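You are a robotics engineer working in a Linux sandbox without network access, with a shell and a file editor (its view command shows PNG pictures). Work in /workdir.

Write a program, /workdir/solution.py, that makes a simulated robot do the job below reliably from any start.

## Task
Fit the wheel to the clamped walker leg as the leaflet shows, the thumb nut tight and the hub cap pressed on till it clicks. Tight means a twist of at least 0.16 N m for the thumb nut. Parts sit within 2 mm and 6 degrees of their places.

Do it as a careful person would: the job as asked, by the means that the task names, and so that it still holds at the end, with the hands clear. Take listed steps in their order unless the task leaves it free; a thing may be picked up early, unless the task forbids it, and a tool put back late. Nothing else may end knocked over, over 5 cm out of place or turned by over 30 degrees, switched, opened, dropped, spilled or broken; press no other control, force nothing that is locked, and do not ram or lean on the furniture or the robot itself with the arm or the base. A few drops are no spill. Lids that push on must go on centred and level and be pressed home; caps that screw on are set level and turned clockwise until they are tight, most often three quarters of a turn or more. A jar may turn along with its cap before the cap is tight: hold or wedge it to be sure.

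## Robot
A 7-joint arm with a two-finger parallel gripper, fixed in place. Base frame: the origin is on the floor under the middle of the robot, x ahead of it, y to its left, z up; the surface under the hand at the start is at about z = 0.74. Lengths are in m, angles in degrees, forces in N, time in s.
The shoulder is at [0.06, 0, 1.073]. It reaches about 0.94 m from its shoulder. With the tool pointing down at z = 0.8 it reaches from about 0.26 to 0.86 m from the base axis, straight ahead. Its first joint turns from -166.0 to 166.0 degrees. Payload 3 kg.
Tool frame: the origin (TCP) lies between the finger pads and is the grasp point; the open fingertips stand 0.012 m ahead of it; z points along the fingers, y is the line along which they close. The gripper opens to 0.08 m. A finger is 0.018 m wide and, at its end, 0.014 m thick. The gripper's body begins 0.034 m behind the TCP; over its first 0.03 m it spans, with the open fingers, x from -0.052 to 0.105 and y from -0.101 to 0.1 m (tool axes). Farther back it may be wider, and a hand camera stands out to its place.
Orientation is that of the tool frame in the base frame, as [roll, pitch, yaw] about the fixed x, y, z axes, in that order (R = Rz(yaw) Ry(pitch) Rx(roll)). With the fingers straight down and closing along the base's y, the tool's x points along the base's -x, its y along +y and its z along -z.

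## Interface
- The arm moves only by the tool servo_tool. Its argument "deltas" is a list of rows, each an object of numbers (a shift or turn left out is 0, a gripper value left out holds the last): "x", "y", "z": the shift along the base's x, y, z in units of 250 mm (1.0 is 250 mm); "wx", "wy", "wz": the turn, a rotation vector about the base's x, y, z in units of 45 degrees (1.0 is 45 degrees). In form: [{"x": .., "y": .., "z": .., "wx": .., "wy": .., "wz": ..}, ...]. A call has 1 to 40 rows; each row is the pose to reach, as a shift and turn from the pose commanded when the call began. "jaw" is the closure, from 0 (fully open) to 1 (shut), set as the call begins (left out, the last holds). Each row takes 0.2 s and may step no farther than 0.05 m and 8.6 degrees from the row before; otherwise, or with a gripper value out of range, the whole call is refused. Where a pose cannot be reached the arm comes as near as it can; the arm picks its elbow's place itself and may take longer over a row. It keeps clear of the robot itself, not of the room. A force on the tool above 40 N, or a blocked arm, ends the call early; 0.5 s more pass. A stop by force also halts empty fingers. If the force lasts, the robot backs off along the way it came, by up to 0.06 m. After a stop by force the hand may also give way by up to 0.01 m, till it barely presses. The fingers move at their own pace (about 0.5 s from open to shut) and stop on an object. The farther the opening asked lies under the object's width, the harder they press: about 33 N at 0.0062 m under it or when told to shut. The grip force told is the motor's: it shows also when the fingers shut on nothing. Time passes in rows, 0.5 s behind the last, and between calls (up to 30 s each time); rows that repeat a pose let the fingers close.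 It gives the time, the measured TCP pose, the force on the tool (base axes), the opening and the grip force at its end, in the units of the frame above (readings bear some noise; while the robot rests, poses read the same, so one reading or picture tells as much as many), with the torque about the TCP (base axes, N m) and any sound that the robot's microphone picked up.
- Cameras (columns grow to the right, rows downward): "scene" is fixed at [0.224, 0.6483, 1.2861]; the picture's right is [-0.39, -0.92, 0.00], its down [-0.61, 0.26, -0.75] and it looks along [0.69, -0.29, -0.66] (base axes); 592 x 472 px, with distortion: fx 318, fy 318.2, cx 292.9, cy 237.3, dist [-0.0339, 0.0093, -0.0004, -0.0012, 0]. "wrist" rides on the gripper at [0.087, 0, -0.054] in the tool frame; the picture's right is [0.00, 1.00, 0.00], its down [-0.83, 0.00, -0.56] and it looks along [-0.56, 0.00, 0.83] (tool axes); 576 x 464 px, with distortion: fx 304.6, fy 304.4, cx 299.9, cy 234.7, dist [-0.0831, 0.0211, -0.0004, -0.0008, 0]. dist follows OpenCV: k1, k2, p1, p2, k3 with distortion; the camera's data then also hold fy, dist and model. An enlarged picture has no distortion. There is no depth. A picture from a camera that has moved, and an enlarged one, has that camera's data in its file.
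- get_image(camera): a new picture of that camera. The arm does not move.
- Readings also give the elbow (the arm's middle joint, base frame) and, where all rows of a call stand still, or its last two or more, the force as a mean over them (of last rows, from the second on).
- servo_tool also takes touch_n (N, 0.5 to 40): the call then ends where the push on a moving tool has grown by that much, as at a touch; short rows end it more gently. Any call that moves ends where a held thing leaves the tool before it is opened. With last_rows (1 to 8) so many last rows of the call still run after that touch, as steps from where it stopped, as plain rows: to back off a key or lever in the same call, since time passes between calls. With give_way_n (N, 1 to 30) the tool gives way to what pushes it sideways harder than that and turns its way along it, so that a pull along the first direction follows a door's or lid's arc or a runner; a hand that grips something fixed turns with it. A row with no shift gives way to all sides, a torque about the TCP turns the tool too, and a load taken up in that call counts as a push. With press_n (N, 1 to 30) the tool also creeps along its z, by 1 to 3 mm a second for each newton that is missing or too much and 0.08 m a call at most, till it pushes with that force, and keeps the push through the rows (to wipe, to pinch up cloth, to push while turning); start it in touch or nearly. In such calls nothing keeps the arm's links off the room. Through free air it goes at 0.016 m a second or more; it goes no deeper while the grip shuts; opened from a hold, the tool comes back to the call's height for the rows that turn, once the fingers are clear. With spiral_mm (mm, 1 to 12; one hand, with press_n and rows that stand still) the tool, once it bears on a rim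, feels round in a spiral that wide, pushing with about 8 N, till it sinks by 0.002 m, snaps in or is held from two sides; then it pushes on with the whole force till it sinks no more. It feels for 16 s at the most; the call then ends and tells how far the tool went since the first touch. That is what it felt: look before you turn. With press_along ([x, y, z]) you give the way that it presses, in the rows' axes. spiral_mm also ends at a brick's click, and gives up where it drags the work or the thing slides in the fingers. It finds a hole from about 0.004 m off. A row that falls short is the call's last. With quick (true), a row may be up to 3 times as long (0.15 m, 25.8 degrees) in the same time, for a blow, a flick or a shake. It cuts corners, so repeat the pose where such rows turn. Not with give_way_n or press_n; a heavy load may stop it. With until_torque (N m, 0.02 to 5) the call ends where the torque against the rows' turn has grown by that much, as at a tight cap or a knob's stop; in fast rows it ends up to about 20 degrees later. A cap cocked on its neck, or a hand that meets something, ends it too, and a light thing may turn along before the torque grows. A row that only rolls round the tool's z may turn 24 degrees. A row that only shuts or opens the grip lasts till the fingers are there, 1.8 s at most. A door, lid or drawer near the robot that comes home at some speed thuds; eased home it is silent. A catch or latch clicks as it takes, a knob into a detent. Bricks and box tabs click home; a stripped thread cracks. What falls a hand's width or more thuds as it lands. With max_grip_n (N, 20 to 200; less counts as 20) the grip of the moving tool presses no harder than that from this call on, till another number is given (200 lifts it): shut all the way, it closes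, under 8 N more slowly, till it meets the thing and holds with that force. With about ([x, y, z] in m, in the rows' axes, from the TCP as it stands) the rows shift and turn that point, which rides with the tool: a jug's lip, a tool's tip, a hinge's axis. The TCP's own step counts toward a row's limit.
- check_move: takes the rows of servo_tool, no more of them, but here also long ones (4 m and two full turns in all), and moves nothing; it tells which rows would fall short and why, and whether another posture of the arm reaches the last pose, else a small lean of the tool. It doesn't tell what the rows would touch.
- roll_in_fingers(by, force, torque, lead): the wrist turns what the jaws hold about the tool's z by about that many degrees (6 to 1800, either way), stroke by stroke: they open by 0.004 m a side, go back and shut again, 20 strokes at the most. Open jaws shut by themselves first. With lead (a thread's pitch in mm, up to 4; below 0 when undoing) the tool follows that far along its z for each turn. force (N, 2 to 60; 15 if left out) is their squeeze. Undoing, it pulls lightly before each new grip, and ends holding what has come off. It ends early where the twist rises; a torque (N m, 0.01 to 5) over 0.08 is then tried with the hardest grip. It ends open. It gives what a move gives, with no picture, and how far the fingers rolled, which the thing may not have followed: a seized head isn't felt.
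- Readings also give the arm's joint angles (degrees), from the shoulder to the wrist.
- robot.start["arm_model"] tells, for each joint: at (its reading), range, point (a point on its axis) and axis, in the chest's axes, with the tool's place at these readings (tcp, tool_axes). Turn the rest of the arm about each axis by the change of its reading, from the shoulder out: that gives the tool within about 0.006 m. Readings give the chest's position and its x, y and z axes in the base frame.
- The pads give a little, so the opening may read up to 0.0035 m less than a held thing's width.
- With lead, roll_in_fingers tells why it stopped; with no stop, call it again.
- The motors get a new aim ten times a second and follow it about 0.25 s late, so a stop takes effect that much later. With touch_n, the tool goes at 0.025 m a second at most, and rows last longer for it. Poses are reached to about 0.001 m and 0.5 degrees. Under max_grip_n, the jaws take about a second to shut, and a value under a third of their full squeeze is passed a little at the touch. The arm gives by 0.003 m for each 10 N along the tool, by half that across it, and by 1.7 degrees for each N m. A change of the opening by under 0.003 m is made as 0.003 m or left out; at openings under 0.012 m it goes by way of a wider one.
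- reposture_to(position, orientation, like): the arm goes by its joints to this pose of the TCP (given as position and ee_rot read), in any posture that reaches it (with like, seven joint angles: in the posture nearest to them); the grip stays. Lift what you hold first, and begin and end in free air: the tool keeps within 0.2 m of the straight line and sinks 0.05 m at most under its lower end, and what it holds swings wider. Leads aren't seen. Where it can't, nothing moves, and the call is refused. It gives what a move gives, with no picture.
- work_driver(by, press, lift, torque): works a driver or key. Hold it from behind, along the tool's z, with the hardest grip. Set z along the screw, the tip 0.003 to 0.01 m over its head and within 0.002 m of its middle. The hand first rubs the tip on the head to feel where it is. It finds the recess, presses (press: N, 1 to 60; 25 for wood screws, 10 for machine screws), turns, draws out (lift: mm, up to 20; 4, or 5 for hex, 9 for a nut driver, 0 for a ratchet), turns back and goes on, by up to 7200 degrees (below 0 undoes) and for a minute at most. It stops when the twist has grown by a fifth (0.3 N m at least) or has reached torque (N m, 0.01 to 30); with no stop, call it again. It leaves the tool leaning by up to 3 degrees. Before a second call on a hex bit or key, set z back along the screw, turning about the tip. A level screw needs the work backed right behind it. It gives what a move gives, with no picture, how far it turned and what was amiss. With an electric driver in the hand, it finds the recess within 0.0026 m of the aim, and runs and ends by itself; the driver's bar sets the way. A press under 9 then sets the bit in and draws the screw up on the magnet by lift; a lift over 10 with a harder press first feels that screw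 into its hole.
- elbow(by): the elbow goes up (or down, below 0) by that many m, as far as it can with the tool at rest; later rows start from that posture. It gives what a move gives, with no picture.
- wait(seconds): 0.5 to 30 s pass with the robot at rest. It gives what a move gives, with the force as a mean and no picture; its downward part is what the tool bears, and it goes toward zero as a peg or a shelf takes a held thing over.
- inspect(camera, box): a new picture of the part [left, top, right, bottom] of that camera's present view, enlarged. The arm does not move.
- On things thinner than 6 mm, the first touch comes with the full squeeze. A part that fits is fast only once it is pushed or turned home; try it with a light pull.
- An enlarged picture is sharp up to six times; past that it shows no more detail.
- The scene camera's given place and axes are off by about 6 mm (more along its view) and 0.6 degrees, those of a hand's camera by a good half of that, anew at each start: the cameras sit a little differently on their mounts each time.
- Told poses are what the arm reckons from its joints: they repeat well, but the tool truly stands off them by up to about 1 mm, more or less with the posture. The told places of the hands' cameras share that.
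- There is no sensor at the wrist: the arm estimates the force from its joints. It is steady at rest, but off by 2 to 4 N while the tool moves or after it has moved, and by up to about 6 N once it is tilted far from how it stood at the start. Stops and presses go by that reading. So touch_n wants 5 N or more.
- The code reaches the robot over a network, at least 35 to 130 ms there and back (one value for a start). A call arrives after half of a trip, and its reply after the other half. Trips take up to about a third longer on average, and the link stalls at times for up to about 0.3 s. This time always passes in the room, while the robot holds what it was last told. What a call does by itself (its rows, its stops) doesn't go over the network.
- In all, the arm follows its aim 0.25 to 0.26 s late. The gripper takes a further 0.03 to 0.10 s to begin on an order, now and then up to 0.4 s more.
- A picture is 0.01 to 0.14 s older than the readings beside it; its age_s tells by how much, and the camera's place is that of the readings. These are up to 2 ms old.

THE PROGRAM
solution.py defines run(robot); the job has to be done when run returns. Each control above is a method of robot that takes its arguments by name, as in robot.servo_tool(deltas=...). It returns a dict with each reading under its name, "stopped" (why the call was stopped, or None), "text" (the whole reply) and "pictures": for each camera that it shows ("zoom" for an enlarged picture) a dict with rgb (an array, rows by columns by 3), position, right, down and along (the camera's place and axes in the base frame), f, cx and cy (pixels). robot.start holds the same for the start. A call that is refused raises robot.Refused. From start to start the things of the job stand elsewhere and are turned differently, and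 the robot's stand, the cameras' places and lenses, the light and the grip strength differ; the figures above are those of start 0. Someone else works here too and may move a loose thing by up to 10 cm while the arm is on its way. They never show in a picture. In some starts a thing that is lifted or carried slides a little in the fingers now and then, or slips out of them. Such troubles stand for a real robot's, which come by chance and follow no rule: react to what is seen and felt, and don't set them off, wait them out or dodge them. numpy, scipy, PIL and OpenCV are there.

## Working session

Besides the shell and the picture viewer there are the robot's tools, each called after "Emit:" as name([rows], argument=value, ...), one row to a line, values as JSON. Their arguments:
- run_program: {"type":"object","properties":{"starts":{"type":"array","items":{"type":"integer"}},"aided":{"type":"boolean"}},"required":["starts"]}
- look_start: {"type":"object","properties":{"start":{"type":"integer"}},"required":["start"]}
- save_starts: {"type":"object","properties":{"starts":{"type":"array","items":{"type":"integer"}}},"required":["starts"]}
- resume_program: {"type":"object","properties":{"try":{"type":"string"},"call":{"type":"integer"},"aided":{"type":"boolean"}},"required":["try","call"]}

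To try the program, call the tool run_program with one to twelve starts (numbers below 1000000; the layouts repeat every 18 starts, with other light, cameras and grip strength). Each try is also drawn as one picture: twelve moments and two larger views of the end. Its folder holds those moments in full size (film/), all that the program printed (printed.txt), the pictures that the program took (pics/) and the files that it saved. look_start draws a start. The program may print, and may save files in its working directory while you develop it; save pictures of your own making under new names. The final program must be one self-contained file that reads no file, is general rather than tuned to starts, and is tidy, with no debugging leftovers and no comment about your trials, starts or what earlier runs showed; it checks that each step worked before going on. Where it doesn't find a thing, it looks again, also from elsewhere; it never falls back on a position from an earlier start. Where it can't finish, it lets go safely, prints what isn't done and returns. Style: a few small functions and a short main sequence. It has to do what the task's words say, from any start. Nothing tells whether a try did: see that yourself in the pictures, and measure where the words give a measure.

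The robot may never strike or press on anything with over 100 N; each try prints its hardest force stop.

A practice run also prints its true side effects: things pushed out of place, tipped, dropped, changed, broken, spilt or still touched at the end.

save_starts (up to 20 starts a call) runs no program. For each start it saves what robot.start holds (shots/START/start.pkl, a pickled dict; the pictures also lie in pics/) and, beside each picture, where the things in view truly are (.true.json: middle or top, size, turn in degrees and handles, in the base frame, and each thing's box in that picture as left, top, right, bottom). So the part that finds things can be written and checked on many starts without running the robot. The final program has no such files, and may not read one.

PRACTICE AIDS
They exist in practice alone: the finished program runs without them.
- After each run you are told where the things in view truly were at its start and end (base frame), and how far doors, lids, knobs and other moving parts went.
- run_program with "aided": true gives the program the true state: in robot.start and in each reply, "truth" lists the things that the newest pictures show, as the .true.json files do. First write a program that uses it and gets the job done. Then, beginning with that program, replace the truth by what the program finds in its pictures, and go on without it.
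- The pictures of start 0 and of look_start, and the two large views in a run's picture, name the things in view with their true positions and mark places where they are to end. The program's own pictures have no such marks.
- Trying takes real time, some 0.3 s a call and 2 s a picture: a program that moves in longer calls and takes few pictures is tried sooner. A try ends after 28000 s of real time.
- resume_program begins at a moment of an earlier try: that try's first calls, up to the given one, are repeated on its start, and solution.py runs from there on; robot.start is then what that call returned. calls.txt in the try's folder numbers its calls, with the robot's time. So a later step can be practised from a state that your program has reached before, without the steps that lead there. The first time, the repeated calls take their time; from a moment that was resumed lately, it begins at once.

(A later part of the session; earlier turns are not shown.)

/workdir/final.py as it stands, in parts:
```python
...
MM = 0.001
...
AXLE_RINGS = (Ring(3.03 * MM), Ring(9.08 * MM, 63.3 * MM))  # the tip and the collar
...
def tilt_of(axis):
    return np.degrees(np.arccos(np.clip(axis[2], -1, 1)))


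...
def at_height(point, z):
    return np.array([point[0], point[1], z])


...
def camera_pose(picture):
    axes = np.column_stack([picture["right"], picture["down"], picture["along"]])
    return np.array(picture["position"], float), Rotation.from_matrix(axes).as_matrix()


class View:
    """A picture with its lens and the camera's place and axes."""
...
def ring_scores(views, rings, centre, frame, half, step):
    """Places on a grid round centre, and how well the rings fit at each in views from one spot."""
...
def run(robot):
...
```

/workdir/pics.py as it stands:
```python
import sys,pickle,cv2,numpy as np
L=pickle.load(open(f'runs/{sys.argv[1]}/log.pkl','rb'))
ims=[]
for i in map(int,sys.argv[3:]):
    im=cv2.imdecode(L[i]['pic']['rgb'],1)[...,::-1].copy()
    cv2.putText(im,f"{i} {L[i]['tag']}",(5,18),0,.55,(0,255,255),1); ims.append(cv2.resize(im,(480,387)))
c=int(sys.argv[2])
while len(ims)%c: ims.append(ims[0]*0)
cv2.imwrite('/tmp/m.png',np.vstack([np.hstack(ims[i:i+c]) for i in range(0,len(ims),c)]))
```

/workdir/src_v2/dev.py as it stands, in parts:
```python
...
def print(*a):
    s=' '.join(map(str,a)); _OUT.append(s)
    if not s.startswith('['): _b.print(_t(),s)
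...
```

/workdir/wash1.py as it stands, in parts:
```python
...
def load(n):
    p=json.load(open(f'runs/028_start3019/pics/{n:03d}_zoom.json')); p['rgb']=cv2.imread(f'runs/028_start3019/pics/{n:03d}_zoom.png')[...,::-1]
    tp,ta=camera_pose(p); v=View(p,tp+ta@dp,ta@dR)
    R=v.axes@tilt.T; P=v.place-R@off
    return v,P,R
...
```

Emit:
run_program(starts=[4000,4001,4002,4003,4004,4005,4006,4007,4008,4009,4010,4011])

```text
start 4000: the program ran to its end; ended at 550 s after 282 calls; force stops 0; side effects: none; picture: runs/039_start4000/film.png
truly, at the start (base frame, m): spacer sleeve middle [0.439, 0.433, 0.756], turned 121.0 degrees; wheel bearing middle [0.455, 0.27, 0.759], turned -90.0 degrees; walker wheel middle [0.469, 0.597, 0.766], turned -86.0 degrees; wheel bearing middle [0.53, 0.27, 0.759], turned -90.0 degrees; brass washer middle [0.455, 0.345, 0.758], turned -90.0 degrees; thumb nut middle [0.497, 0.396, 0.755], turned -108.0 degrees; hub cap middle [0.542, 0.477, 0.757], turned 2.0 degrees; day cup middle [0.61, 0.003, 0.755], turned -90.0 degrees; day cup middle [0.61, 0.076, 0.755], turned -90.0 degrees; day cup middle [0.61, -0.07, 0.755], turned -90.0 degrees; day cup middle [0.68, 0.025, 0.755], turned -90.0 degrees; day cup middle [0.68, 0.097, 0.755], turned -90.0 degrees; day cup middle [0.68, -0.047, 0.755], turned -90.0 degrees
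truly, at the end (base frame, m): walker wheel middle [0.615, 0.49, 0.834], turned -86.0 degrees; hub cap middle [0.615, 0.49, 0.868], turned 0.0 degrees; clamped walker leg middle [0.615, 0.382, 0.806], turned -90.0 degrees; wheel kit board middle [0.53, 0.47, 0.75], turned -90.0 degrees; walker wheel leaflet middle [0.848, 0.477, 0.873], turned -81.0 degrees
[ 216.8] Another attempt is needed: the bearing is not in the fingers.
[ 547.7] The wheel is fitted, the thumb nut is tight and the hub cap has clicked on.
[ 549.9] pictures 54 cpu 74.5 wall 620

start 4001: the program ran to its end; ended at 65 s after 41 calls; force stops 0; side effects: none; picture: runs/039_start4001/film.png
truly, at the start (base frame, m): spacer sleeve middle [0.665, -0.137, 0.756], turned -133.0 degrees; wheel bearing middle [0.477, -0.237, 0.759], turned -135.0 degrees; walker wheel middle [0.801, 0.03, 0.766], turned -81.0 degrees; wheel bearing middle [0.53, -0.29, 0.759], turned -135.0 degrees; brass washer middle [0.53, -0.184, 0.758], turned -135.0 degrees; thumb nut middle [0.591, -0.146, 0.755], turned 163.0 degrees; hub cap middle [0.714, -0.12, 0.757], turned 129.0 degrees; day cup middle [0.45, -0.484, 0.755], turned -135.0 degrees; day cup middle [0.398, -0.535, 0.755], turned -135.0 degrees; day cup middle [0.346, -0.587, 0.755], turned -135.0 degrees; day cup middle [0.514, -0.518, 0.755], turned -135.0 degrees; day cup middle [0.463, -0.569, 0.755], turned -135.0 degrees; day cup middle [0.412, -0.62, 0.755], turned -135.0 degrees
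truly, at the end (base frame, m): spacer sleeve middle [0.665, -0.137, 0.756], turned -133.0 degrees; wheel bearing middle [0.477, -0.237, 0.759], turned -135.0 degrees; walker wheel middle [0.801, 0.03, 0.766], turned -81.0 degrees; wheel bearing middle [0.53, -0.29, 0.759], turned -135.0 degrees; brass washer middle [0.53, -0.184, 0.758], turned -135.0 degrees; thumb nut middle [0.591, -0.146, 0.755], turned 163.0 degrees; hub cap middle [0.714, -0.12, 0.757], turned 129.0 degrees; clamped walker leg middle [0.67, -0.27, 0.806], turned -135.0 degrees; wheel kit board middle [0.672, -0.148, 0.75], turned -135.0 degrees; walker wheel leaflet middle [0.836, -0.465, 0.873], turned -128.0 degrees
[  63.2] Stopped: the axle is not to be seen clearly. Not fitted: spacer sleeve, lower bearing, wheel, upper bearing, washer, thumb nut, hub cap.
[  65.0] pictures 18 cpu 23.0 wall 148

start 4002: the program ran to its end; ended at 343 s after 250 calls; force stops 0; side effects: none; picture: runs/039_start4002/film.png
truly, at the start (base frame, m): spacer sleeve middle [0.38, 0.449, 0.756], turned -17.0 degrees; wheel bearing middle [0.405, 0.22, 0.759], turned -90.0 degrees; walker wheel middle [0.505, 0.608, 0.766], turned -136.0 degrees; wheel bearing middle [0.48, 0.22, 0.759], turned -90.0 degrees; brass washer middle [0.405, 0.295, 0.758], turned -90.0 degrees; thumb nut middle [0.444, 0.409, 0.755], turned 132.0 degrees; hub cap middle [0.47, 0.476, 0.757], turned 133.0 degrees; day cup middle [0.56, 0.026, 0.755], turned -90.0 degrees; day cup middle [0.56, -0.047, 0.755], turned -90.0 degrees; day cup middle [0.63, 0.047, 0.755], turned -90.0 degrees; day cup middle [0.63, -0.025, 0.755], turned -90.0 degrees; day cup middle [0.56, -0.12, 0.755], turned -90.0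 degrees
truly, at the end (base frame, m): wheel bearing middle [0.565, 0.44, 0.849], turned -77.0 degrees; walker wheel middle [0.566, 0.44, 0.834], turned -136.0 degrees; brass washer middle [0.453, 0.459, 0.76], turned -8.0 degrees; thumb nut middle [0.444, 0.409, 0.755], turned 132.0 degrees; hub cap middle [0.422, 0.479, 0.757], turned 113.0 degrees; clamped walker leg middle [0.565, 0.333, 0.806], turned -90.0 degrees; day cup middle [0.56, 0.026, 0.755], turned -90.0 degrees; day cup middle [0.63, 0.047, 0.755], turned -90.0 degrees; day cup middle [0.56, -0.047, 0.755], turned -90.0 degrees; wheel kit board middle [0.48, 0.42, 0.75], turned -90.0 degrees; day cup middle [0.63, -0.025, 0.755], turned -90.0 degrees; timer battery middle [0.71, 0.033, 0.769], turned -90.0 degrees; day cup middle [0.56, -0.12, 0.755], turned -90.0 degrees; timer battery middle [0.71, -0.013, 0.769], turned -90.0 degrees; battery block middle [0.71, 0.01, 0.749], turned -90.0 degrees
[ 251.2] Another attempt is needed: the washer is not in the fingers.
[ 337.7] Stopped: the washer is not to be found where the hand can take it. Not fitted: washer, thumb nut, hub cap.
[ 342.9] pictures 91 cpu 92.0 wall 440

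start 4003: the program ran to its end; ended at 523 s after 259 calls; force stops 0; side effects: none; picture: runs/039_start4003/film.png
truly, at the start (base frame, m): spacer sleeve middle [0.489, 0.441, 0.756], turned -110.0 degrees; wheel bearing middle [0.405, 0.22, 0.759], turned -90.0 degrees; walker wheel middle [0.415, 0.565, 0.766], turned -34.0 degrees; wheel bearing middle [0.48, 0.22, 0.759], turned -90.0 degrees; brass washer middle [0.405, 0.295, 0.758], turned -90.0 degrees; thumb nut middle [0.411, 0.342, 0.755], turned -177.0 degrees; hub cap middle [0.487, 0.335, 0.757], turned -56.0 degrees; clamped walker leg middle [0.565, 0.333, 0.806], turned -90.0 degrees; wheel kit board middle [0.48, 0.42, 0.75], turned -90.0 degrees; day cup middle [0.56, 0.026, 0.755], turned -90.0 degrees; day cup middle [0.63, 0.047, 0.755], turned -90.0 degrees
truly, at the end (base frame, m): walker wheel middle [0.566, 0.44, 0.834], turned -34.0 degrees; hub cap middle [0.565, 0.44, 0.868], turned -56.0 degrees; clamped walker leg middle [0.565, 0.333, 0.806], turned -90.0 degrees; wheel kit board middle [0.48, 0.42, 0.75], turned -90.0 degrees; walker wheel leaflet middle [0.84, 0.403, 0.873], turned -87.0 degrees
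[ 520.8] The wheel is fitted, the thumb nut is tight and the hub cap has clicked on.
[ 522.8] pictures 45 cpu 60.0 wall 600

start 4004: the program ran to its end; ended at 638 s after 471 calls; force stops 0; side effects: none; picture: runs/039_start4004/film.png
truly, at the start (base frame, m): spacer sleeve middle [0.392, 0.336, 0.756], turned 55.0 degrees; wheel bearing middle [0.405, 0.17, 0.759], turned -90.0 degrees; walker wheel middle [0.372, 0.545, 0.766], turned 62.0 degrees; wheel bearing middle [0.48, 0.17, 0.759], turned -90.0 degrees; brass washer middle [0.405, 0.245, 0.758], turned -90.0 degrees; thumb nut middle [0.454, 0.331, 0.755], turned 130.0 degrees; hub cap middle [0.468, 0.423, 0.757], turned 66.0 degrees
truly, at the end (base frame, m): walker wheel middle [0.565, 0.39, 0.834], turned 68.0 degrees; brass washer middle [0.405, 0.245, 0.758], turned -90.0 degrees; thumb nut middle [0.454, 0.331, 0.755], turned 130.0 degrees; hub cap middle [0.419, 0.424, 0.757], turned 66.0 degrees; wheel kit board middle [0.48, 0.37, 0.75], turned -90.0 degrees; clamped walker leg middle [0.565, 0.283, 0.806], turned -90.0 degrees
[ 137.5] Another attempt is needed: the bearing is not in the fingers.
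[ 279.6] Another attempt is needed: the fingers met something beside the bearing.
[ 321.6] Another attempt is needed: the wheel is not in the fingers.
[ 463.3] Another attempt is needed: the fingers met something beside the bearing.
[ 493.9] Another attempt is needed: the fingers met something beside the bearing.
[ 522.5] Another attempt is needed: the fingers met something beside the bearing.
[ 635.2] Stopped: the bearing is not to be found where the hand can take it. Not fitted: upper bearing, washer, thumb nut, hub cap.
[ 638.0] pictures 200 cpu 217.3 wall 804

start 4005: the program ran to its end; ended at 537 s after 262 calls; force stops 0; side effects: none; picture: runs/039_start4005/film.png
truly, at the start (base frame, m): spacer sleeve middle [0.433, 0.449, 0.756], turned -169.0 degrees; wheel bearing middle [0.555, 0.23, 0.759], turned -45.0 degrees; walker wheel middle [0.385, 0.562, 0.766], turned -67.0 degrees; wheel bearing middle [0.608, 0.283, 0.759], turned -45.0 degrees; brass washer middle [0.502, 0.283, 0.758], turned -45.0 degrees; thumb nut middle [0.426, 0.319, 0.755], turned 61.0 degrees; hub cap middle [0.489, 0.413, 0.757], turned -76.0 degrees; wheel kit board middle [0.467, 0.424, 0.75], turned -45.0 degrees; clamped walker leg middle [0.589, 0.422, 0.806], turned -45.0 degrees
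truly, at the end (base frame, m): walker wheel middle [0.513, 0.499, 0.834], turned -67.0 degrees; hub cap middle [0.513, 0.499, 0.868], turned -77.0 degrees; clamped walker leg middle [0.589, 0.422, 0.806], turned -45.0 degrees; wheel kit board middle [0.467, 0.424, 0.75], turned -45.0 degrees; walker wheel leaflet middle [0.698, 0.681, 0.873], turned -39.0 degrees
[ 534.6] The wheel is fitted, the thumb nut is tight and the hub cap has clicked on.
[ 537.0] pictures 45 cpu 62.0 wall 587

start 4006: the program ran to its end; ended at 517 s after 257 calls; force stops 0; side effects: none; picture: runs/039_start4006/film.png
truly, at the start (base frame, m): spacer sleeve middle [0.391, 0.424, 0.756], turned 100.0 degrees; wheel bearing middle [0.355, 0.22, 0.759], turned -90.0 degrees; walker wheel middle [0.42, 0.622, 0.766], turned -109.0 degrees; wheel bearing middle [0.43, 0.22, 0.759], turned -90.0 degrees; brass washer middle [0.355, 0.295, 0.758], turned -90.0 degrees; thumb nut middle [0.402, 0.475, 0.755], turned 85.0 degrees; hub cap middle [0.425, 0.32, 0.757], turned -90.0 degrees; day cup middle [0.51, 0.026, 0.755], turned -90.0 degrees; day cup middle [0.58, 0.047, 0.755], turned -90.0 degrees; day cup middle [0.51, -0.047, 0.755], turned -90.0 degrees; day cup middle [0.58, -0.025, 0.755], turned -90.0 degrees; timer battery middle [0.66, 0.033, 0.769], turned -90.0 degrees; clamped walker leg middle [0.515, 0.332, 0.806], turned -90.0 degrees; timer battery middle [0.66, -0.013, 0.769], turned -90.0 degrees; battery block middle [0.66, 0.01, 0.749], turned -90.0 degrees; day cup middle [0.51, -0.12, 0.755], turned -90.0 degrees
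truly, at the end (base frame, m): walker wheel middle [0.515, 0.44, 0.834], turned -109.0 degrees; hub cap middle [0.515, 0.44, 0.868], turned -90.0 degrees; clamped walker leg middle [0.515, 0.333, 0.806], turned -90.0 degrees; wheel kit board middle [0.43, 0.42, 0.75], turned -90.0 degrees; walker wheel leaflet middle [0.75, 0.497, 0.873], turned -92.0 degrees
[ 514.8] The wheel is fitted, the thumb nut is tight and the hub cap has clicked on.
[ 516.8] pictures 43 cpu 58.9 wall 584

start 4007: the program ran to its end; ended at 508 s after 262 calls; force stops 0; side effects: none; picture: runs/039_start4007/film.png
truly, at the start (base frame, m): wheel bearing middle [0.505, 0.22, 0.759], turned -90.0 degrees; walker wheel middle [0.483, 0.528, 0.766], turned 178.0 degrees; wheel bearing middle [0.58, 0.22, 0.759], turned -90.0 degrees; brass washer middle [0.505, 0.295, 0.758], turned -90.0 degrees; thumb nut middle [0.505, 0.427, 0.755], turned 54.0 degrees; hub cap middle [0.575, 0.32, 0.757], turned -90.0 degrees; day cup middle [0.66, 0.026, 0.755], turned -90.0 degrees; day cup middle [0.66, -0.047, 0.755], turned -90.0 degrees; day cup middle [0.66, -0.12, 0.755], turned -90.0 degrees; day cup middle [0.73, -0.025, 0.755], turned -90.0 degrees; day cup middle [0.73, 0.047, 0.755], turned -90.0 degrees; day cup middle [0.73, -0.097, 0.755], turned -90.0 degrees; timer battery middle [0.81, -0.013, 0.769], turned -90.0 degrees; timer battery middle [0.81, 0.033, 0.769], turned -90.0 degrees; battery block middle [0.81, 0.01, 0.749], turned -90.0 degrees; day cup middle [0.803, -0.1, 0.755], turned -90.0 degrees
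truly, at the end (base frame, m): walker wheel middle [0.666, 0.44, 0.834], turned 178.0 degrees; hub cap middle [0.665, 0.44, 0.868], turned -90.0 degrees; clamped walker leg middle [0.665, 0.333, 0.806], turned -90.0 degrees; wheel kit board middle [0.58, 0.42, 0.75], turned -90.0 degrees; walker wheel leaflet middle [0.947, 0.437, 0.873], turned -109.0 degrees
[ 251.4] Another attempt is needed: the thumb nut is not in the fingers.
[ 505.9] The wheel is fitted, the thumb nut is tight and the hub cap has clicked on.
[ 508.1] pictures 52 cpu 64.2 wall 593

start 4008: the program ran to its end; ended at 508 s after 247 calls; force stops 0; side effects: none; picture: runs/039_start4008/film.png
truly, at the start (base frame, m): spacer sleeve middle [0.53, 0.58, 0.756], turned -91.0 degrees; wheel bearing middle [0.455, 0.32, 0.759], turned -90.0 degrees; walker wheel middle [0.457, 0.693, 0.766], turned 6.0 degrees; wheel bearing middle [0.53, 0.32, 0.759], turned -90.0 degrees; brass washer middle [0.455, 0.395, 0.758], turned -90.0 degrees; thumb nut middle [0.472, 0.456, 0.755], turned 77.0 degrees; hub cap middle [0.527, 0.499, 0.757], turned 73.0 degrees; day cup middle [0.61, 0.053, 0.755], turned -90.0 degrees; day cup middle [0.61, -0.02, 0.755], turned -90.0 degrees; day cup middle [0.61, 0.126, 0.755], turned -90.0 degrees
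truly, at the end (base frame, m): walker wheel middle [0.614, 0.541, 0.834], turned -24.0 degrees; hub cap middle [0.614, 0.54, 0.868], turned 74.0 degrees; clamped walker leg middle [0.615, 0.433, 0.806], turned -90.0 degrees; wheel kit board middle [0.53, 0.52, 0.75], turned -90.0 degrees; walker wheel leaflet middle [0.846, 0.632, 0.873], turned -82.0 degrees
[ 505.4] The wheel is fitted, the thumb nut is tight and the hub cap has clicked on.
[ 507.7] pictures 44 cpu 61.0 wall 576

start 4009: the program ran to its end; ended at 588 s after 288 calls; force stops 0; side effects: none; picture: runs/039_start4009/film.png
truly, at the start (base frame, m): spacer sleeve middle [0.731, 0.102, 0.756], turned -27.0 degrees; wheel bearing middle [0.477, -0.025, 0.759], turned -135.0 degrees; walker wheel middle [0.844, 0.196, 0.766], turned -112.0 degrees; wheel bearing middle [0.53, -0.078, 0.759], turned -135.0 degrees; brass washer middle [0.53, 0.028, 0.758], turned -135.0 degrees; thumb nut middle [0.674, 0.11, 0.755], turned 135.0 degrees; hub cap middle [0.642, 0.071, 0.757], turned 136.0 degrees; day cup middle [0.398, -0.323, 0.755], turned -135.0 degrees; day cup middle [0.45, -0.272, 0.755], turned -135.0 degrees; day cup middle [0.346, -0.375, 0.755], turned -135.0 degrees; day cup middle [0.463, -0.357, 0.755], turned -135.0 degrees; day cup middle [0.412, -0.408, 0.755], turned -135.0 degrees; day cup middle [0.514, -0.306, 0.755], turned -135.0 degrees; timer battery middle [0.528, -0.405, 0.769], turned -135.0 degrees; timer battery middle [0.561, -0.373, 0.769], turned -135.0 degrees; day cup middle [0.462, -0.462, 0.755], turned -135.0 degrees
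truly, at the end (base frame, m): walker wheel middle [0.747, 0.018, 0.834], turned -122.0 degrees; hub cap middle [0.746, 0.018, 0.868], turned 175.0 degrees; clamped walker leg middle [0.67, -0.058, 0.806], turned -135.0 degrees; wheel kit board middle [0.672, 0.064, 0.75], turned -135.0 degrees; walker wheel leaflet middle [0.973, -0.147, 0.873], turned -152.0 degrees
[ 586.3] The wheel is fitted, the thumb nut is tight and the hub cap has clicked on.
[ 588.4] pictures 47 cpu 64.1 wall 615

start 4010: the program ran to its end; ended at 524 s after 240 calls; force stops 0; side effects: none; picture: runs/039_start4010/film.png
truly, at the start (base frame, m): spacer sleeve middle [0.545, 0.538, 0.756], turned 95.0 degrees; wheel bearing middle [0.505, 0.27, 0.759], turned -90.0 degrees; walker wheel middle [0.504, 0.66, 0.766], turned 103.0 degrees; wheel bearing middle [0.58, 0.27, 0.759], turned -90.0 degrees; brass washer middle [0.505, 0.345, 0.758], turned -90.0 degrees; thumb nut middle [0.548, 0.434, 0.755], turned -171.0 degrees; hub cap middle [0.575, 0.37, 0.757], turned -90.0 degrees; day cup middle [0.66, 0.076, 0.755], turned -90.0 degrees; day cup middle [0.66, 0.003, 0.755], turned -90.0 degrees; clamped walker leg middle [0.665, 0.382, 0.806], turned -90.0 degrees
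truly, at the end (base frame, m): walker wheel middle [0.665, 0.49, 0.834], turned 93.0 degrees; hub cap middle [0.665, 0.49, 0.868], turned -90.0 degrees; clamped walker leg middle [0.665, 0.383, 0.806], turned -90.0 degrees; wheel kit board middle [0.58, 0.47, 0.75], turned -90.0 degrees; walker wheel leaflet middle [0.904, 0.547, 0.873], turned -73.0 degrees
[ 522.1] The wheel is fitted, the thumb nut is tight and the hub cap has clicked on.
[ 524.2] pictures 42 cpu 58.4 wall 591

start 4011: the program ran to its end; ended at 553 s after 290 calls; force stops 0; side effects: none; picture: runs/039_start4011/film.png
truly, at the start (base frame, m): spacer sleeve middle [0.53, 0.406, 0.756], turned 19.0 degrees; wheel bearing middle [0.555, 0.22, 0.759], turned -90.0 degrees; walker wheel middle [0.525, 0.626, 0.766], turned -163.0 degrees; wheel bearing middle [0.63, 0.22, 0.759], turned -90.0 degrees; brass washer middle [0.555, 0.295, 0.758], turned -90.0 degrees; thumb nut middle [0.621, 0.427, 0.755], turned -167.0 degrees; hub cap middle [0.629, 0.488, 0.757], turned 141.0 degrees; day cup middle [0.71, 0.026, 0.755], turned -90.0 degrees; day cup middle [0.71, -0.047, 0.755], turned -90.0 degrees; day cup middle [0.78, 0.047, 0.755], turned -90.0 degrees; day cup middle [0.71, -0.12, 0.755], turned -90.0 degrees; day cup middle [0.78, -0.025, 0.755], turned -90.0 degrees; day cup middle [0.78, -0.097, 0.755], turned -90.0 degrees; clamped walker leg middle [0.715, 0.333, 0.806], turned -90.0 degrees; timer battery middle [0.86, 0.033, 0.769], turned -90.0 degrees; timer battery middle [0.86, -0.013, 0.769], turned -90.0 degrees
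truly, at the end (base frame, m): wheel bearing middle [0.715, 0.44, 0.849], turned -91.0 degrees; walker wheel middle [0.715, 0.44, 0.834], turned -163.0 degrees; hub cap middle [0.715, 0.44, 0.868], turned 142.0 degrees; clamped walker leg middle [0.715, 0.333, 0.806], turned -90.0 degrees; wheel kit board middle [0.63, 0.42, 0.75], turned -90.0 degrees; walker wheel leaflet middle [0.994, 0.439, 0.873], turned -100.0 degrees
[ 291.7] Another attempt is needed: the thumb nut is not in the fingers.
[ 550.3] The wheel is fitted, the thumb nut is tight and the hub cap has clicked on.
[ 552.7] pictures 55 cpu 67.4 wall 619
```

```bash
cd /workdir; cut -c1-200 runs/039_start4001/trace.txt; echo; cut -c1-190 runs/039_start4002/trace.txt | awk -F'[][]' '$2>235 || /Another/' | head -22; echo; cut -c1-190 runs/039_start4004/trace.txt | grep -v -E "seen S|measure_hold|thread_on" | sed -n 8,62p; python3 pics.py 039_start4001 3 12 13 14 15 16 17
```

```text
[   3.6] find_board  -> None [ 0.6689 -0.1543  0.749 ] yaw -45.5
[   5.4] survey  0 0 0 -> None wheel [[0.8, 0.028]]; hub cap [[0.711, -0.123]]; bearing [[0.471, -0.239], [0.524, -0.293], [0.703, -0.126]]; washer [[0.525, -0.186], [0.587, -0.149]]; thumb nut [[0.58
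[  45.3] calibrate_camera  -> None [ 0.0833  0.0097 -0.0466] [ 0.6689 -0.1543  0.7525]
Stopped: the axle is not to be seen clearly. Not fitted: spacer sleeve, lower bearing, wheel, upper bearing, washer, thumb nut, hub cap.

[ 237.1] look_closely  washer [0.4057 0.2941 0.7589] -> S([0.4048 0.2951 0.759 ] tilt 0.6 q0.68) 
[ 251.2]    ! heard: thud [0.5645 0.441  0.9142] [-1.7 -1.  -0.5] 0.0372
Another attempt is needed: the washer is not in the fingers.
[ 252.2]    NOT SEEN washer height_on_axle:washer pic 36
[ 254.8]    NOT SEEN washer height_on_axle:washer pic 37
[ 254.8] height_on_axle  washer -> None axle [0.5645 0.44   0.8645]
[ 257.4] survey  -> None hub cap [[0.422, 0.479], [0.649, 0.447]]; washer [[0.445, 0.409]]; thumb nut [[0.444, 0.409]]
[ 257.4] plan_grasp  washer [0.4453 0.4087 0.7589] -> G([0.4453 0.4087 0.7669] yaw -20 lean 0) 
[ 268.5] look_closely  washer [0.4453 0.4087 0.7589] -> None 
[ 271.9] survey  0 0 0 wheel hub cap bearing washer thumb nut spacer sleeve -> None hub cap [[0.422, 0.48], [0.649, 0.448]]; washer [[0.445, 0.409]]; thumb nut [[0.444, 0.409]]
[ 271.9] plan_grasp  washer [0.4453 0.4087 0.7589] -> G([0.4453 0.4087 0.7669] yaw -20 lean 0) 
[ 283.2] look_closely  washer [0.4453 0.4087 0.7589] -> None 
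[ 287.5] survey  0.0800 0 40 washer -> None hub cap [[0.422, 0.48], [0.649, 0.448]]; washer [[0.445, 0.41]]; thumb nut [[0.444, 0.409]]
[ 287.5] plan_grasp  washer [0.4447 0.4095 0.7589] -> G([0.4447 0.4095 0.7669] yaw 10 lean 0) 
[ 295.4]    NOT SEEN washer look_closely:washer pic 58
[ 295.4] look_closely  washer [0.4447 0.4095 0.7589] -> None 
[ 299.5] survey  -0.0800 0 -40 washer -> None hub cap [[0.422, 0.48], [0.649, 0.448]]; washer [[0.445, 0.408]]; thumb nut [[0.444, 0.409]]
[ 299.5] plan_grasp  washer [0.4453 0.4079 0.7589] -> G([0.4453 0.4079 0.7669] yaw -20 lean 0) 
[ 307.3]    NOT SEEN washer look_closely:washer pic 65
[ 307.3] look_closely  washer [0.4453 0.4079 0.7589] -> None 
[ 311.8] survey  0.2500 0 0 washer -> None hub cap [[0.422, 0.48], [0.649, 0.448]]; washer [[0.446, 0.406]]; thumb nut [[0.444, 0.409]]
[ 311.8] plan_grasp  washer [0.4465 0.4061 0.7589] -> G([0.4465 0.4061 0.7669] yaw -20 lean 0) 

[ 118.5] height_on_axle  spacer sleeve -> -0.0007 axle [0.565  0.3904 0.8633]
[ 118.5] plan_grasp  bearing [0.4806 0.1707 0.7626] -> G([0.4806 0.1707 0.7691] yaw -10 lean 0) 
[ 124.9] look_closely  bearing [0.4806 0.1707 0.7626] -> S([0.4798 0.1706 0.7624] tilt 0.1 q1.00) 
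[ 136.3]    ! stopped in row 8: the held thing left the tool [0.5645 0.3908 0.9136] [-1.1  3.9 -0.5] 0.0
[ 137.5]    ! heard: thud [0.5645 0.3904 0.9137] [-0.8  4.   0. ] 0.0351
Another attempt is needed: the bearing is not in the fingers.
[ 138.5]    NOT SEEN bearing height_on_axle:lower bearing pic 25
[ 141.3]    NOT SEEN bearing height_on_axle:lower bearing pic 26
[ 141.3] height_on_axle  lower bearing -> None axle [0.565  0.3904 0.8633]
[ 143.9] survey  -> None wheel [[0.37, 0.545]]; hub cap [[0.467, 0.424]]; bearing [[0.405, 0.17], [0.464, 0.415]]; washer [[0.405, 0.245], [0.455, 0.331]]; thumb nut [[0.454, 0.331], [0.404,
[ 143.9] plan_grasp  bearing [0.405  0.1701 0.7626] -> G([0.405  0.1701 0.7691] yaw -0 lean 0) 
[ 162.6] look_closely  bearing [0.405  0.1701 0.7626] -> S([0.4046 0.1703 0.7626] tilt 0.1 q1.00) 
[ 187.5] height_on_axle  lower bearing -> -0.0001 axle [0.565  0.3903 0.8633]
[ 187.5] plan_grasp  hub cap [0.4668 0.4239 0.7598] -> G([0.4668 0.4239 0.7645] yaw -0 lean 0) 
[ 194.0] look_closely  hub cap [0.4668 0.4239 0.7598] -> S([0.468  0.4234 0.7594] tilt 0.1 q0.94) 
[ 214.1] set_aside  hub cap H([0.3 0.  5. ] ax [-0.1  0. ] lean 0) -> None [0.4188 0.4251 0.7598]
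[ 214.1] plan_grasp  bearing [0.4644 0.4149 0.7626] -> G([0.4644 0.4149 0.7691] yaw -0 lean 0) 
[ 220.8]    NOT SEEN bearing look_closely:bearing pic 38
[ 220.8] look_closely  bearing [0.4644 0.4149 0.7626] -> None 
[ 224.1] survey  0 0 0 wheel hub cap bearing washer thumb nut spacer sleeve -> None wheel [[0.371, 0.545]]; hub cap [[0.418, 0.425]]; bearing [[0.418, 0.417]]; washer [[0.405, 0.245], [0.455
[ 224.1] plan_grasp  bearing [0.4182 0.4167 0.7626] -> G([0.4182 0.4167 0.7691] yaw 0 lean 0) 
[ 239.0]    NOT SEEN bearing look_closely:bearing pic 45
[ 239.0] look_closely  bearing [0.4182 0.4167 0.7626] -> None 
[ 242.9] survey  0.0800 0 40 bearing -> None wheel [[0.371, 0.545]]; hub cap [[0.418, 0.425]]; washer [[0.405, 0.245], [0.455, 0.331]]; thumb nut [[0.454, 0.331], [0.404, 0.246]]
[ 249.0] survey  -0.0800 0 -40 bearing -> None wheel [[0.371, 0.545]]; hub cap [[0.418, 0.425]]; bearing [[0.42, 0.417]]; washer [[0.405, 0.245], [0.455, 0.331]]; thumb nut [[0.454, 0.331], 
[ 249.0] plan_grasp  bearing [0.42   0.4171 0.7626] -> G([0.42   0.4171 0.7691] yaw -0 lean 0) 
[ 257.3]    NOT SEEN bearing look_closely:bearing pic 58
[ 257.3] look_closely  bearing [0.42   0.4171 0.7626] -> None 
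[ 261.4] survey  0.2500 0 0 bearing -> None wheel [[0.371, 0.545]]; hub cap [[0.418, 0.425]]; bearing [[0.419, 0.425]]; washer [[0.405, 0.245], [0.455, 0.331]]; thumb nut [[0.454, 0.331], [0
[ 261.4] plan_grasp  bearing [0.4194 0.4255 0.7626] -> G([0.4194 0.4255 0.7691] yaw -0 lean 0) 
[ 270.0] look_closely  bearing [0.4194 0.4255 0.7626] -> S([0.4206 0.419  0.7551] tilt 0.6 q0.50) 
[ 270.0] plan_grasp  bearing [0.4206 0.419  0.7551] -> G([0.4206 0.419  0.7616] yaw -0 lean 0) 
[ 275.9] look_closely  bearing [0.4206 0.419  0.7551] -> S([0.4216 0.4166 0.7527] tilt 1.6 q0.44) 
[ 279.6]    ! stopped in row 5: touch [0.4223 0.4168 0.7766] [-2.   1.6  2.4] 0.0348
Another attempt is needed: the fingers met something beside the bearing.
[ 283.2]    NOT SEEN wheel height_on_axle:wheel pic 67
[ 286.9]    NOT SEEN wheel height_on_axle:wheel pic 68
[ 286.9] height_on_axle  wheel -> None axle [0.565  0.3903 0.8633]
[ 290.6] survey  -> None wheel [[0.371, 0.545]]; hub cap [[0.418, 0.425]]; bearing [[0.418, 0.416]]; washer [[0.406, 0.245], [0.455, 0.331]]; thumb nut [[0.454, 0.332], [0.404, 0.246]]
[ 290.6] plan_grasp  wheel [0.3708 0.5451 0.7826] -> G([0.3708 0.5451 0.7841] yaw -0 lean 0) 
[ 309.8] look_closely  wheel [0.3708 0.5451 0.7826] -> S([0.3713 0.5453 0.7828] tilt 0.1 q0.77) 
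[ 320.2]    ! stopped in row 5: the held thing left the tool [0.3712 0.5458 0.9137] [-1.3  1.5  0.3] 0.0
Another attempt is needed: the wheel is not in the fingers.
[ 324.0]    NOT SEEN wheel height_on_axle:wheel pic 76
[ 327.6]    NOT SEEN wheel height_on_axle:wheel pic 77
[ 327.6] height_on_axle  wheel -> None axle [0.565  0.3903 0.8633]
[ 331.2] survey  -> None wheel [[0.37, 0.53]]; hub cap [[0.418, 0.425]]; bearing [[0.418, 0.416]]; washer [[0.405, 0.245], [0.455, 0.331]]; thumb nut [[0.454, 0.332], [0.404, 0.247]]
[ 331.2] plan_grasp  wheel [0.3698 0.5301 0.7826] -> G([0.3698 0.5301 0.7841] yaw -0 lean 0) 
[ 349.5] look_closely  wheel [0.3698 0.5301 0.7826] -> S([0.3708 0.5303 0.7827] tilt 0.2 q0.74) 
[ 375.9] height_on_axle  wheel -> 0.0005 axle [0.5651 0.3903 0.8633]
[ 375.9] plan_grasp  bearing [0.4176 0.4161 0.7626] -> G([0.4176 0.4161 0.7691] yaw -0 lean 0) 
[ 383.5]    NOT SEEN bearing look_closely:bearing pic 87
[ 383.5] look_closely  bearing [0.4176 0.4161 0.7626] -> None 
[ 387.4] survey  0 0 0 wheel hub cap bearing washer thumb nut spacer sleeve -> None hub cap [[0.418, 0.425]]; bearing [[0.418, 0.416]]; washer [[0.405, 0.245], [0.455, 0.331]]; thumb nut [[0
[ 387.4] plan_grasp  bearing [0.4182 0.4161 0.7626] -> G([0.4182 0.4161 0.7691] yaw 0 lean 0) 
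```

View /tmp/m.png

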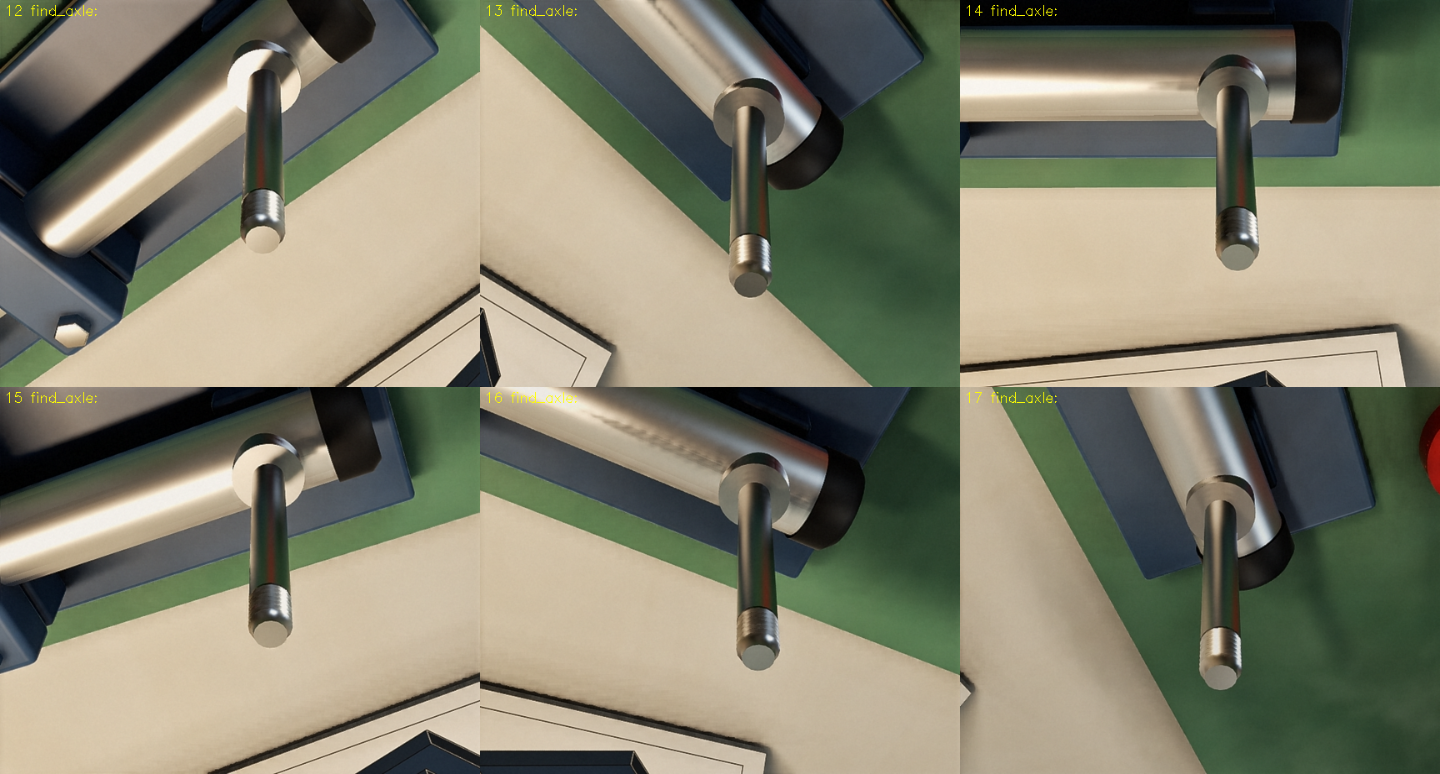

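```bash
cd /workdir; grep -h calibrate_camera runs/0[12]*/trace.txt runs/039*/trace.txt | sed 's/.*\] \[//; s/\]//' | awk '{print $3}' | sort -n | tr '\n' ' '; echo; cat > cal1.py <<'E'
import pickle,sys,cv2,numpy as np
from final import *
np.set_printoptions(precision=4,suppress=True,linewidth=200)
L=pickle.load(open(f'runs/{sys.argv[1]}/log.pkl','rb'))
def mk(e):
    p=dict(e['pic']); p['rgb']=cv2.imdecode(p['rgb'],1); return View(p,e['place'],e['axes'])
for i,e in enumerate(L[:20]):
    if e['tag'].startswith('calib') and e['calls']:
        r=e['calls'][0][4]; tp,ta=camera_pose(e['pic'])
        print(i,e['p'],np.round(Rotation.from_matrix(e['R']).as_euler('xyz',degrees=True),1),r and (r[0],round(tilt_of(r[1]),1),round(r[2],2)),'told-used',(tp-e['place'])*1000,'age',e['pic'].get('age_s'))
V=[mk(e) for e in L if e['tag'].startswith('find_axle')][:3]
b=[e for e in L if e['tag'].startswith('find_axle')][0]['p']
for z in np.arange(.858,.871,.001):
    c=at_height(b,z); maps=[ring_scores([v],AXLE_RINGS,c,np.eye(3),0.02,0.25*MM) for v in V]
    m=np.mean([s for _,s in maps],0); print(round(z,3),m.max().round(2),maps[0][0].reshape(-1,3)[m.argmax()],[float(s.max().round(2)) for _,s in maps])
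E
python3 cal1.py 039_start4001; python3 - <<'E'
import cv2,numpy as np,subprocess
subprocess.run('python3 pics.py 039_start4002 4 38 41 42 44; cp /tmp/m.png /tmp/a.png; python3 pics.py 039_start4004 4 25 38 65 66',shell=True,cwd='/workdir')
a=cv2.imread('/tmp/a.png'); b=cv2.imread('/tmp/m.png')
f=[cv2.resize(cv2.imread(f'/workdir/runs/039_start{s}/film.png')[600:,640:],(960,600)) for s in (4002,4004)]
cv2.imwrite('/tmp/m.png',np.vstack([a,b,np.hstack(f)]))
E
```

```text
0.7476 0.7478 0.7479 0.7479 0.7481 0.7481 0.7482 0.7483 0.7483 0.7484 0.7484 0.7484 0.7485 0.7486 0.7486 0.7486 0.7487 0.7488 0.7489 0.7489 0.7489 0.7489 0.7489 0.749 0.749 0.749 0.749 0.749 0.749 0.7491 0.7491 0.7492 0.7492 0.7492 0.7492 0.7492 0.7492 0.7492 0.7492 0.7492 0.7492 0.7493 0.7493 0.7493 0.7493 0.7493 0.7493 0.7494 0.7495 0.7495 0.7496 0.7496 0.7496 0.7496 0.7497 0.7497 0.7499 0.7499 0.75 0.75 0.75 0.7501 0.7501 0.7501 0.7502 0.7502 0.7502 0.7503 0.7503 0.7505 0.7506 0.7525 
7 [ 0.5132 -0.2812  0.9229] [179.9   0.  134.6] (array([ 0.4732, -0.2376,  0.7656]), np.float64(0.9), np.float64(1.0)) told-used [-0.7353 -0.421  -0.2554] age 0.052
8 [ 0.4731 -0.2373  0.8456] [179.9   0.  134.6] (array([ 0.4726, -0.2377,  0.7663]), np.float64(0.1), np.float64(1.0)) told-used [-0.5353 -0.121  -0.2554] age 0.022
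9 [ 0.4727 -0.2371  0.8459] [179.8   0.   89.6] (array([ 0.4736, -0.2333,  0.7661]), np.float64(0.2), np.float64(1.0)) told-used [-0.9964 -0.1061  0.0442] age 0.049
10 [ 0.432  -0.1909  0.8863] [-179.8   21.9  134.5] (array([ 0.472 , -0.2348,  0.7648]), np.float64(0.4), np.float64(1.0)) told-used [-1.0815 -0.1445 -0.1627] age 0.026
11 [ 0.4717 -0.235   0.845 ] [ 179.9   -0.1 -135.6] (array([ 0.4785, -0.2425,  0.7662]), np.float64(0.2), np.float64(1.0)) told-used [ 0.1677  0.3827 -0.2073] age 0.026
0.858 0.28 [ 0.7484 -0.1958  0.858 ] [0.3499999940395355, 0.3799999952316284, 0.33000001311302185]
0.859 0.29 [ 0.7477 -0.1956  0.859 ] [0.3400000035762787, 0.3700000047683716, 0.33000001311302185]
0.86 0.29 [ 0.7467 -0.1956  0.86  ] [0.36000001430511475, 0.3700000047683716, 0.33000001311302185]
0.861 0.32 [ 0.7464 -0.1943  0.861 ] [0.3799999952316284, 0.3700000047683716, 0.3499999940395355]
0.862 0.25 [ 0.746  -0.1941  0.862 ] [0.3700000047683716, 0.36000001430511475, 0.3499999940395355]
0.863 0.16 [ 0.746  -0.1933  0.863 ] [0.3799999952316284, 0.36000001430511475, 0.36000001430511475]
0.864 0.14 [ 0.7472 -0.1851  0.864 ] [0.38999998569488525, 0.38999998569488525, 0.33000001311302185]
0.865 0.16 [ 0.7474 -0.1916  0.865 ] [0.38999998569488525, 0.4099999964237213, 0.28999999165534973]
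0.866 0.15 [ 0.747  -0.1839  0.866 ] [0.3700000047683716, 0.4300000071525574, 0.28999999165534973]
0.867 0.15 [ 0.7482 -0.1893  0.867 ] [0.3499999940395355, 0.41999998688697815, 0.33000001311302185]
0.868 0.18 [ 0.7482 -0.1886  0.868 ] [0.3499999940395355, 0.38999998569488525, 0.3400000035762787]
0.869 0.2 [ 0.748  -0.1883  0.869 ] [0.3400000035762787, 0.3100000023841858, 0.33000001311302185]
0.87 0.19 [ 0.7474 -0.1878  0.87  ] [0.33000001311302185, 0.28999999165534973, 0.3100000023841858]
0.871 0.18 [ 0.7472 -0.1873  0.871 ] [0.3199999928474426, 0.27000001072883606, 0.27000001072883606]
```

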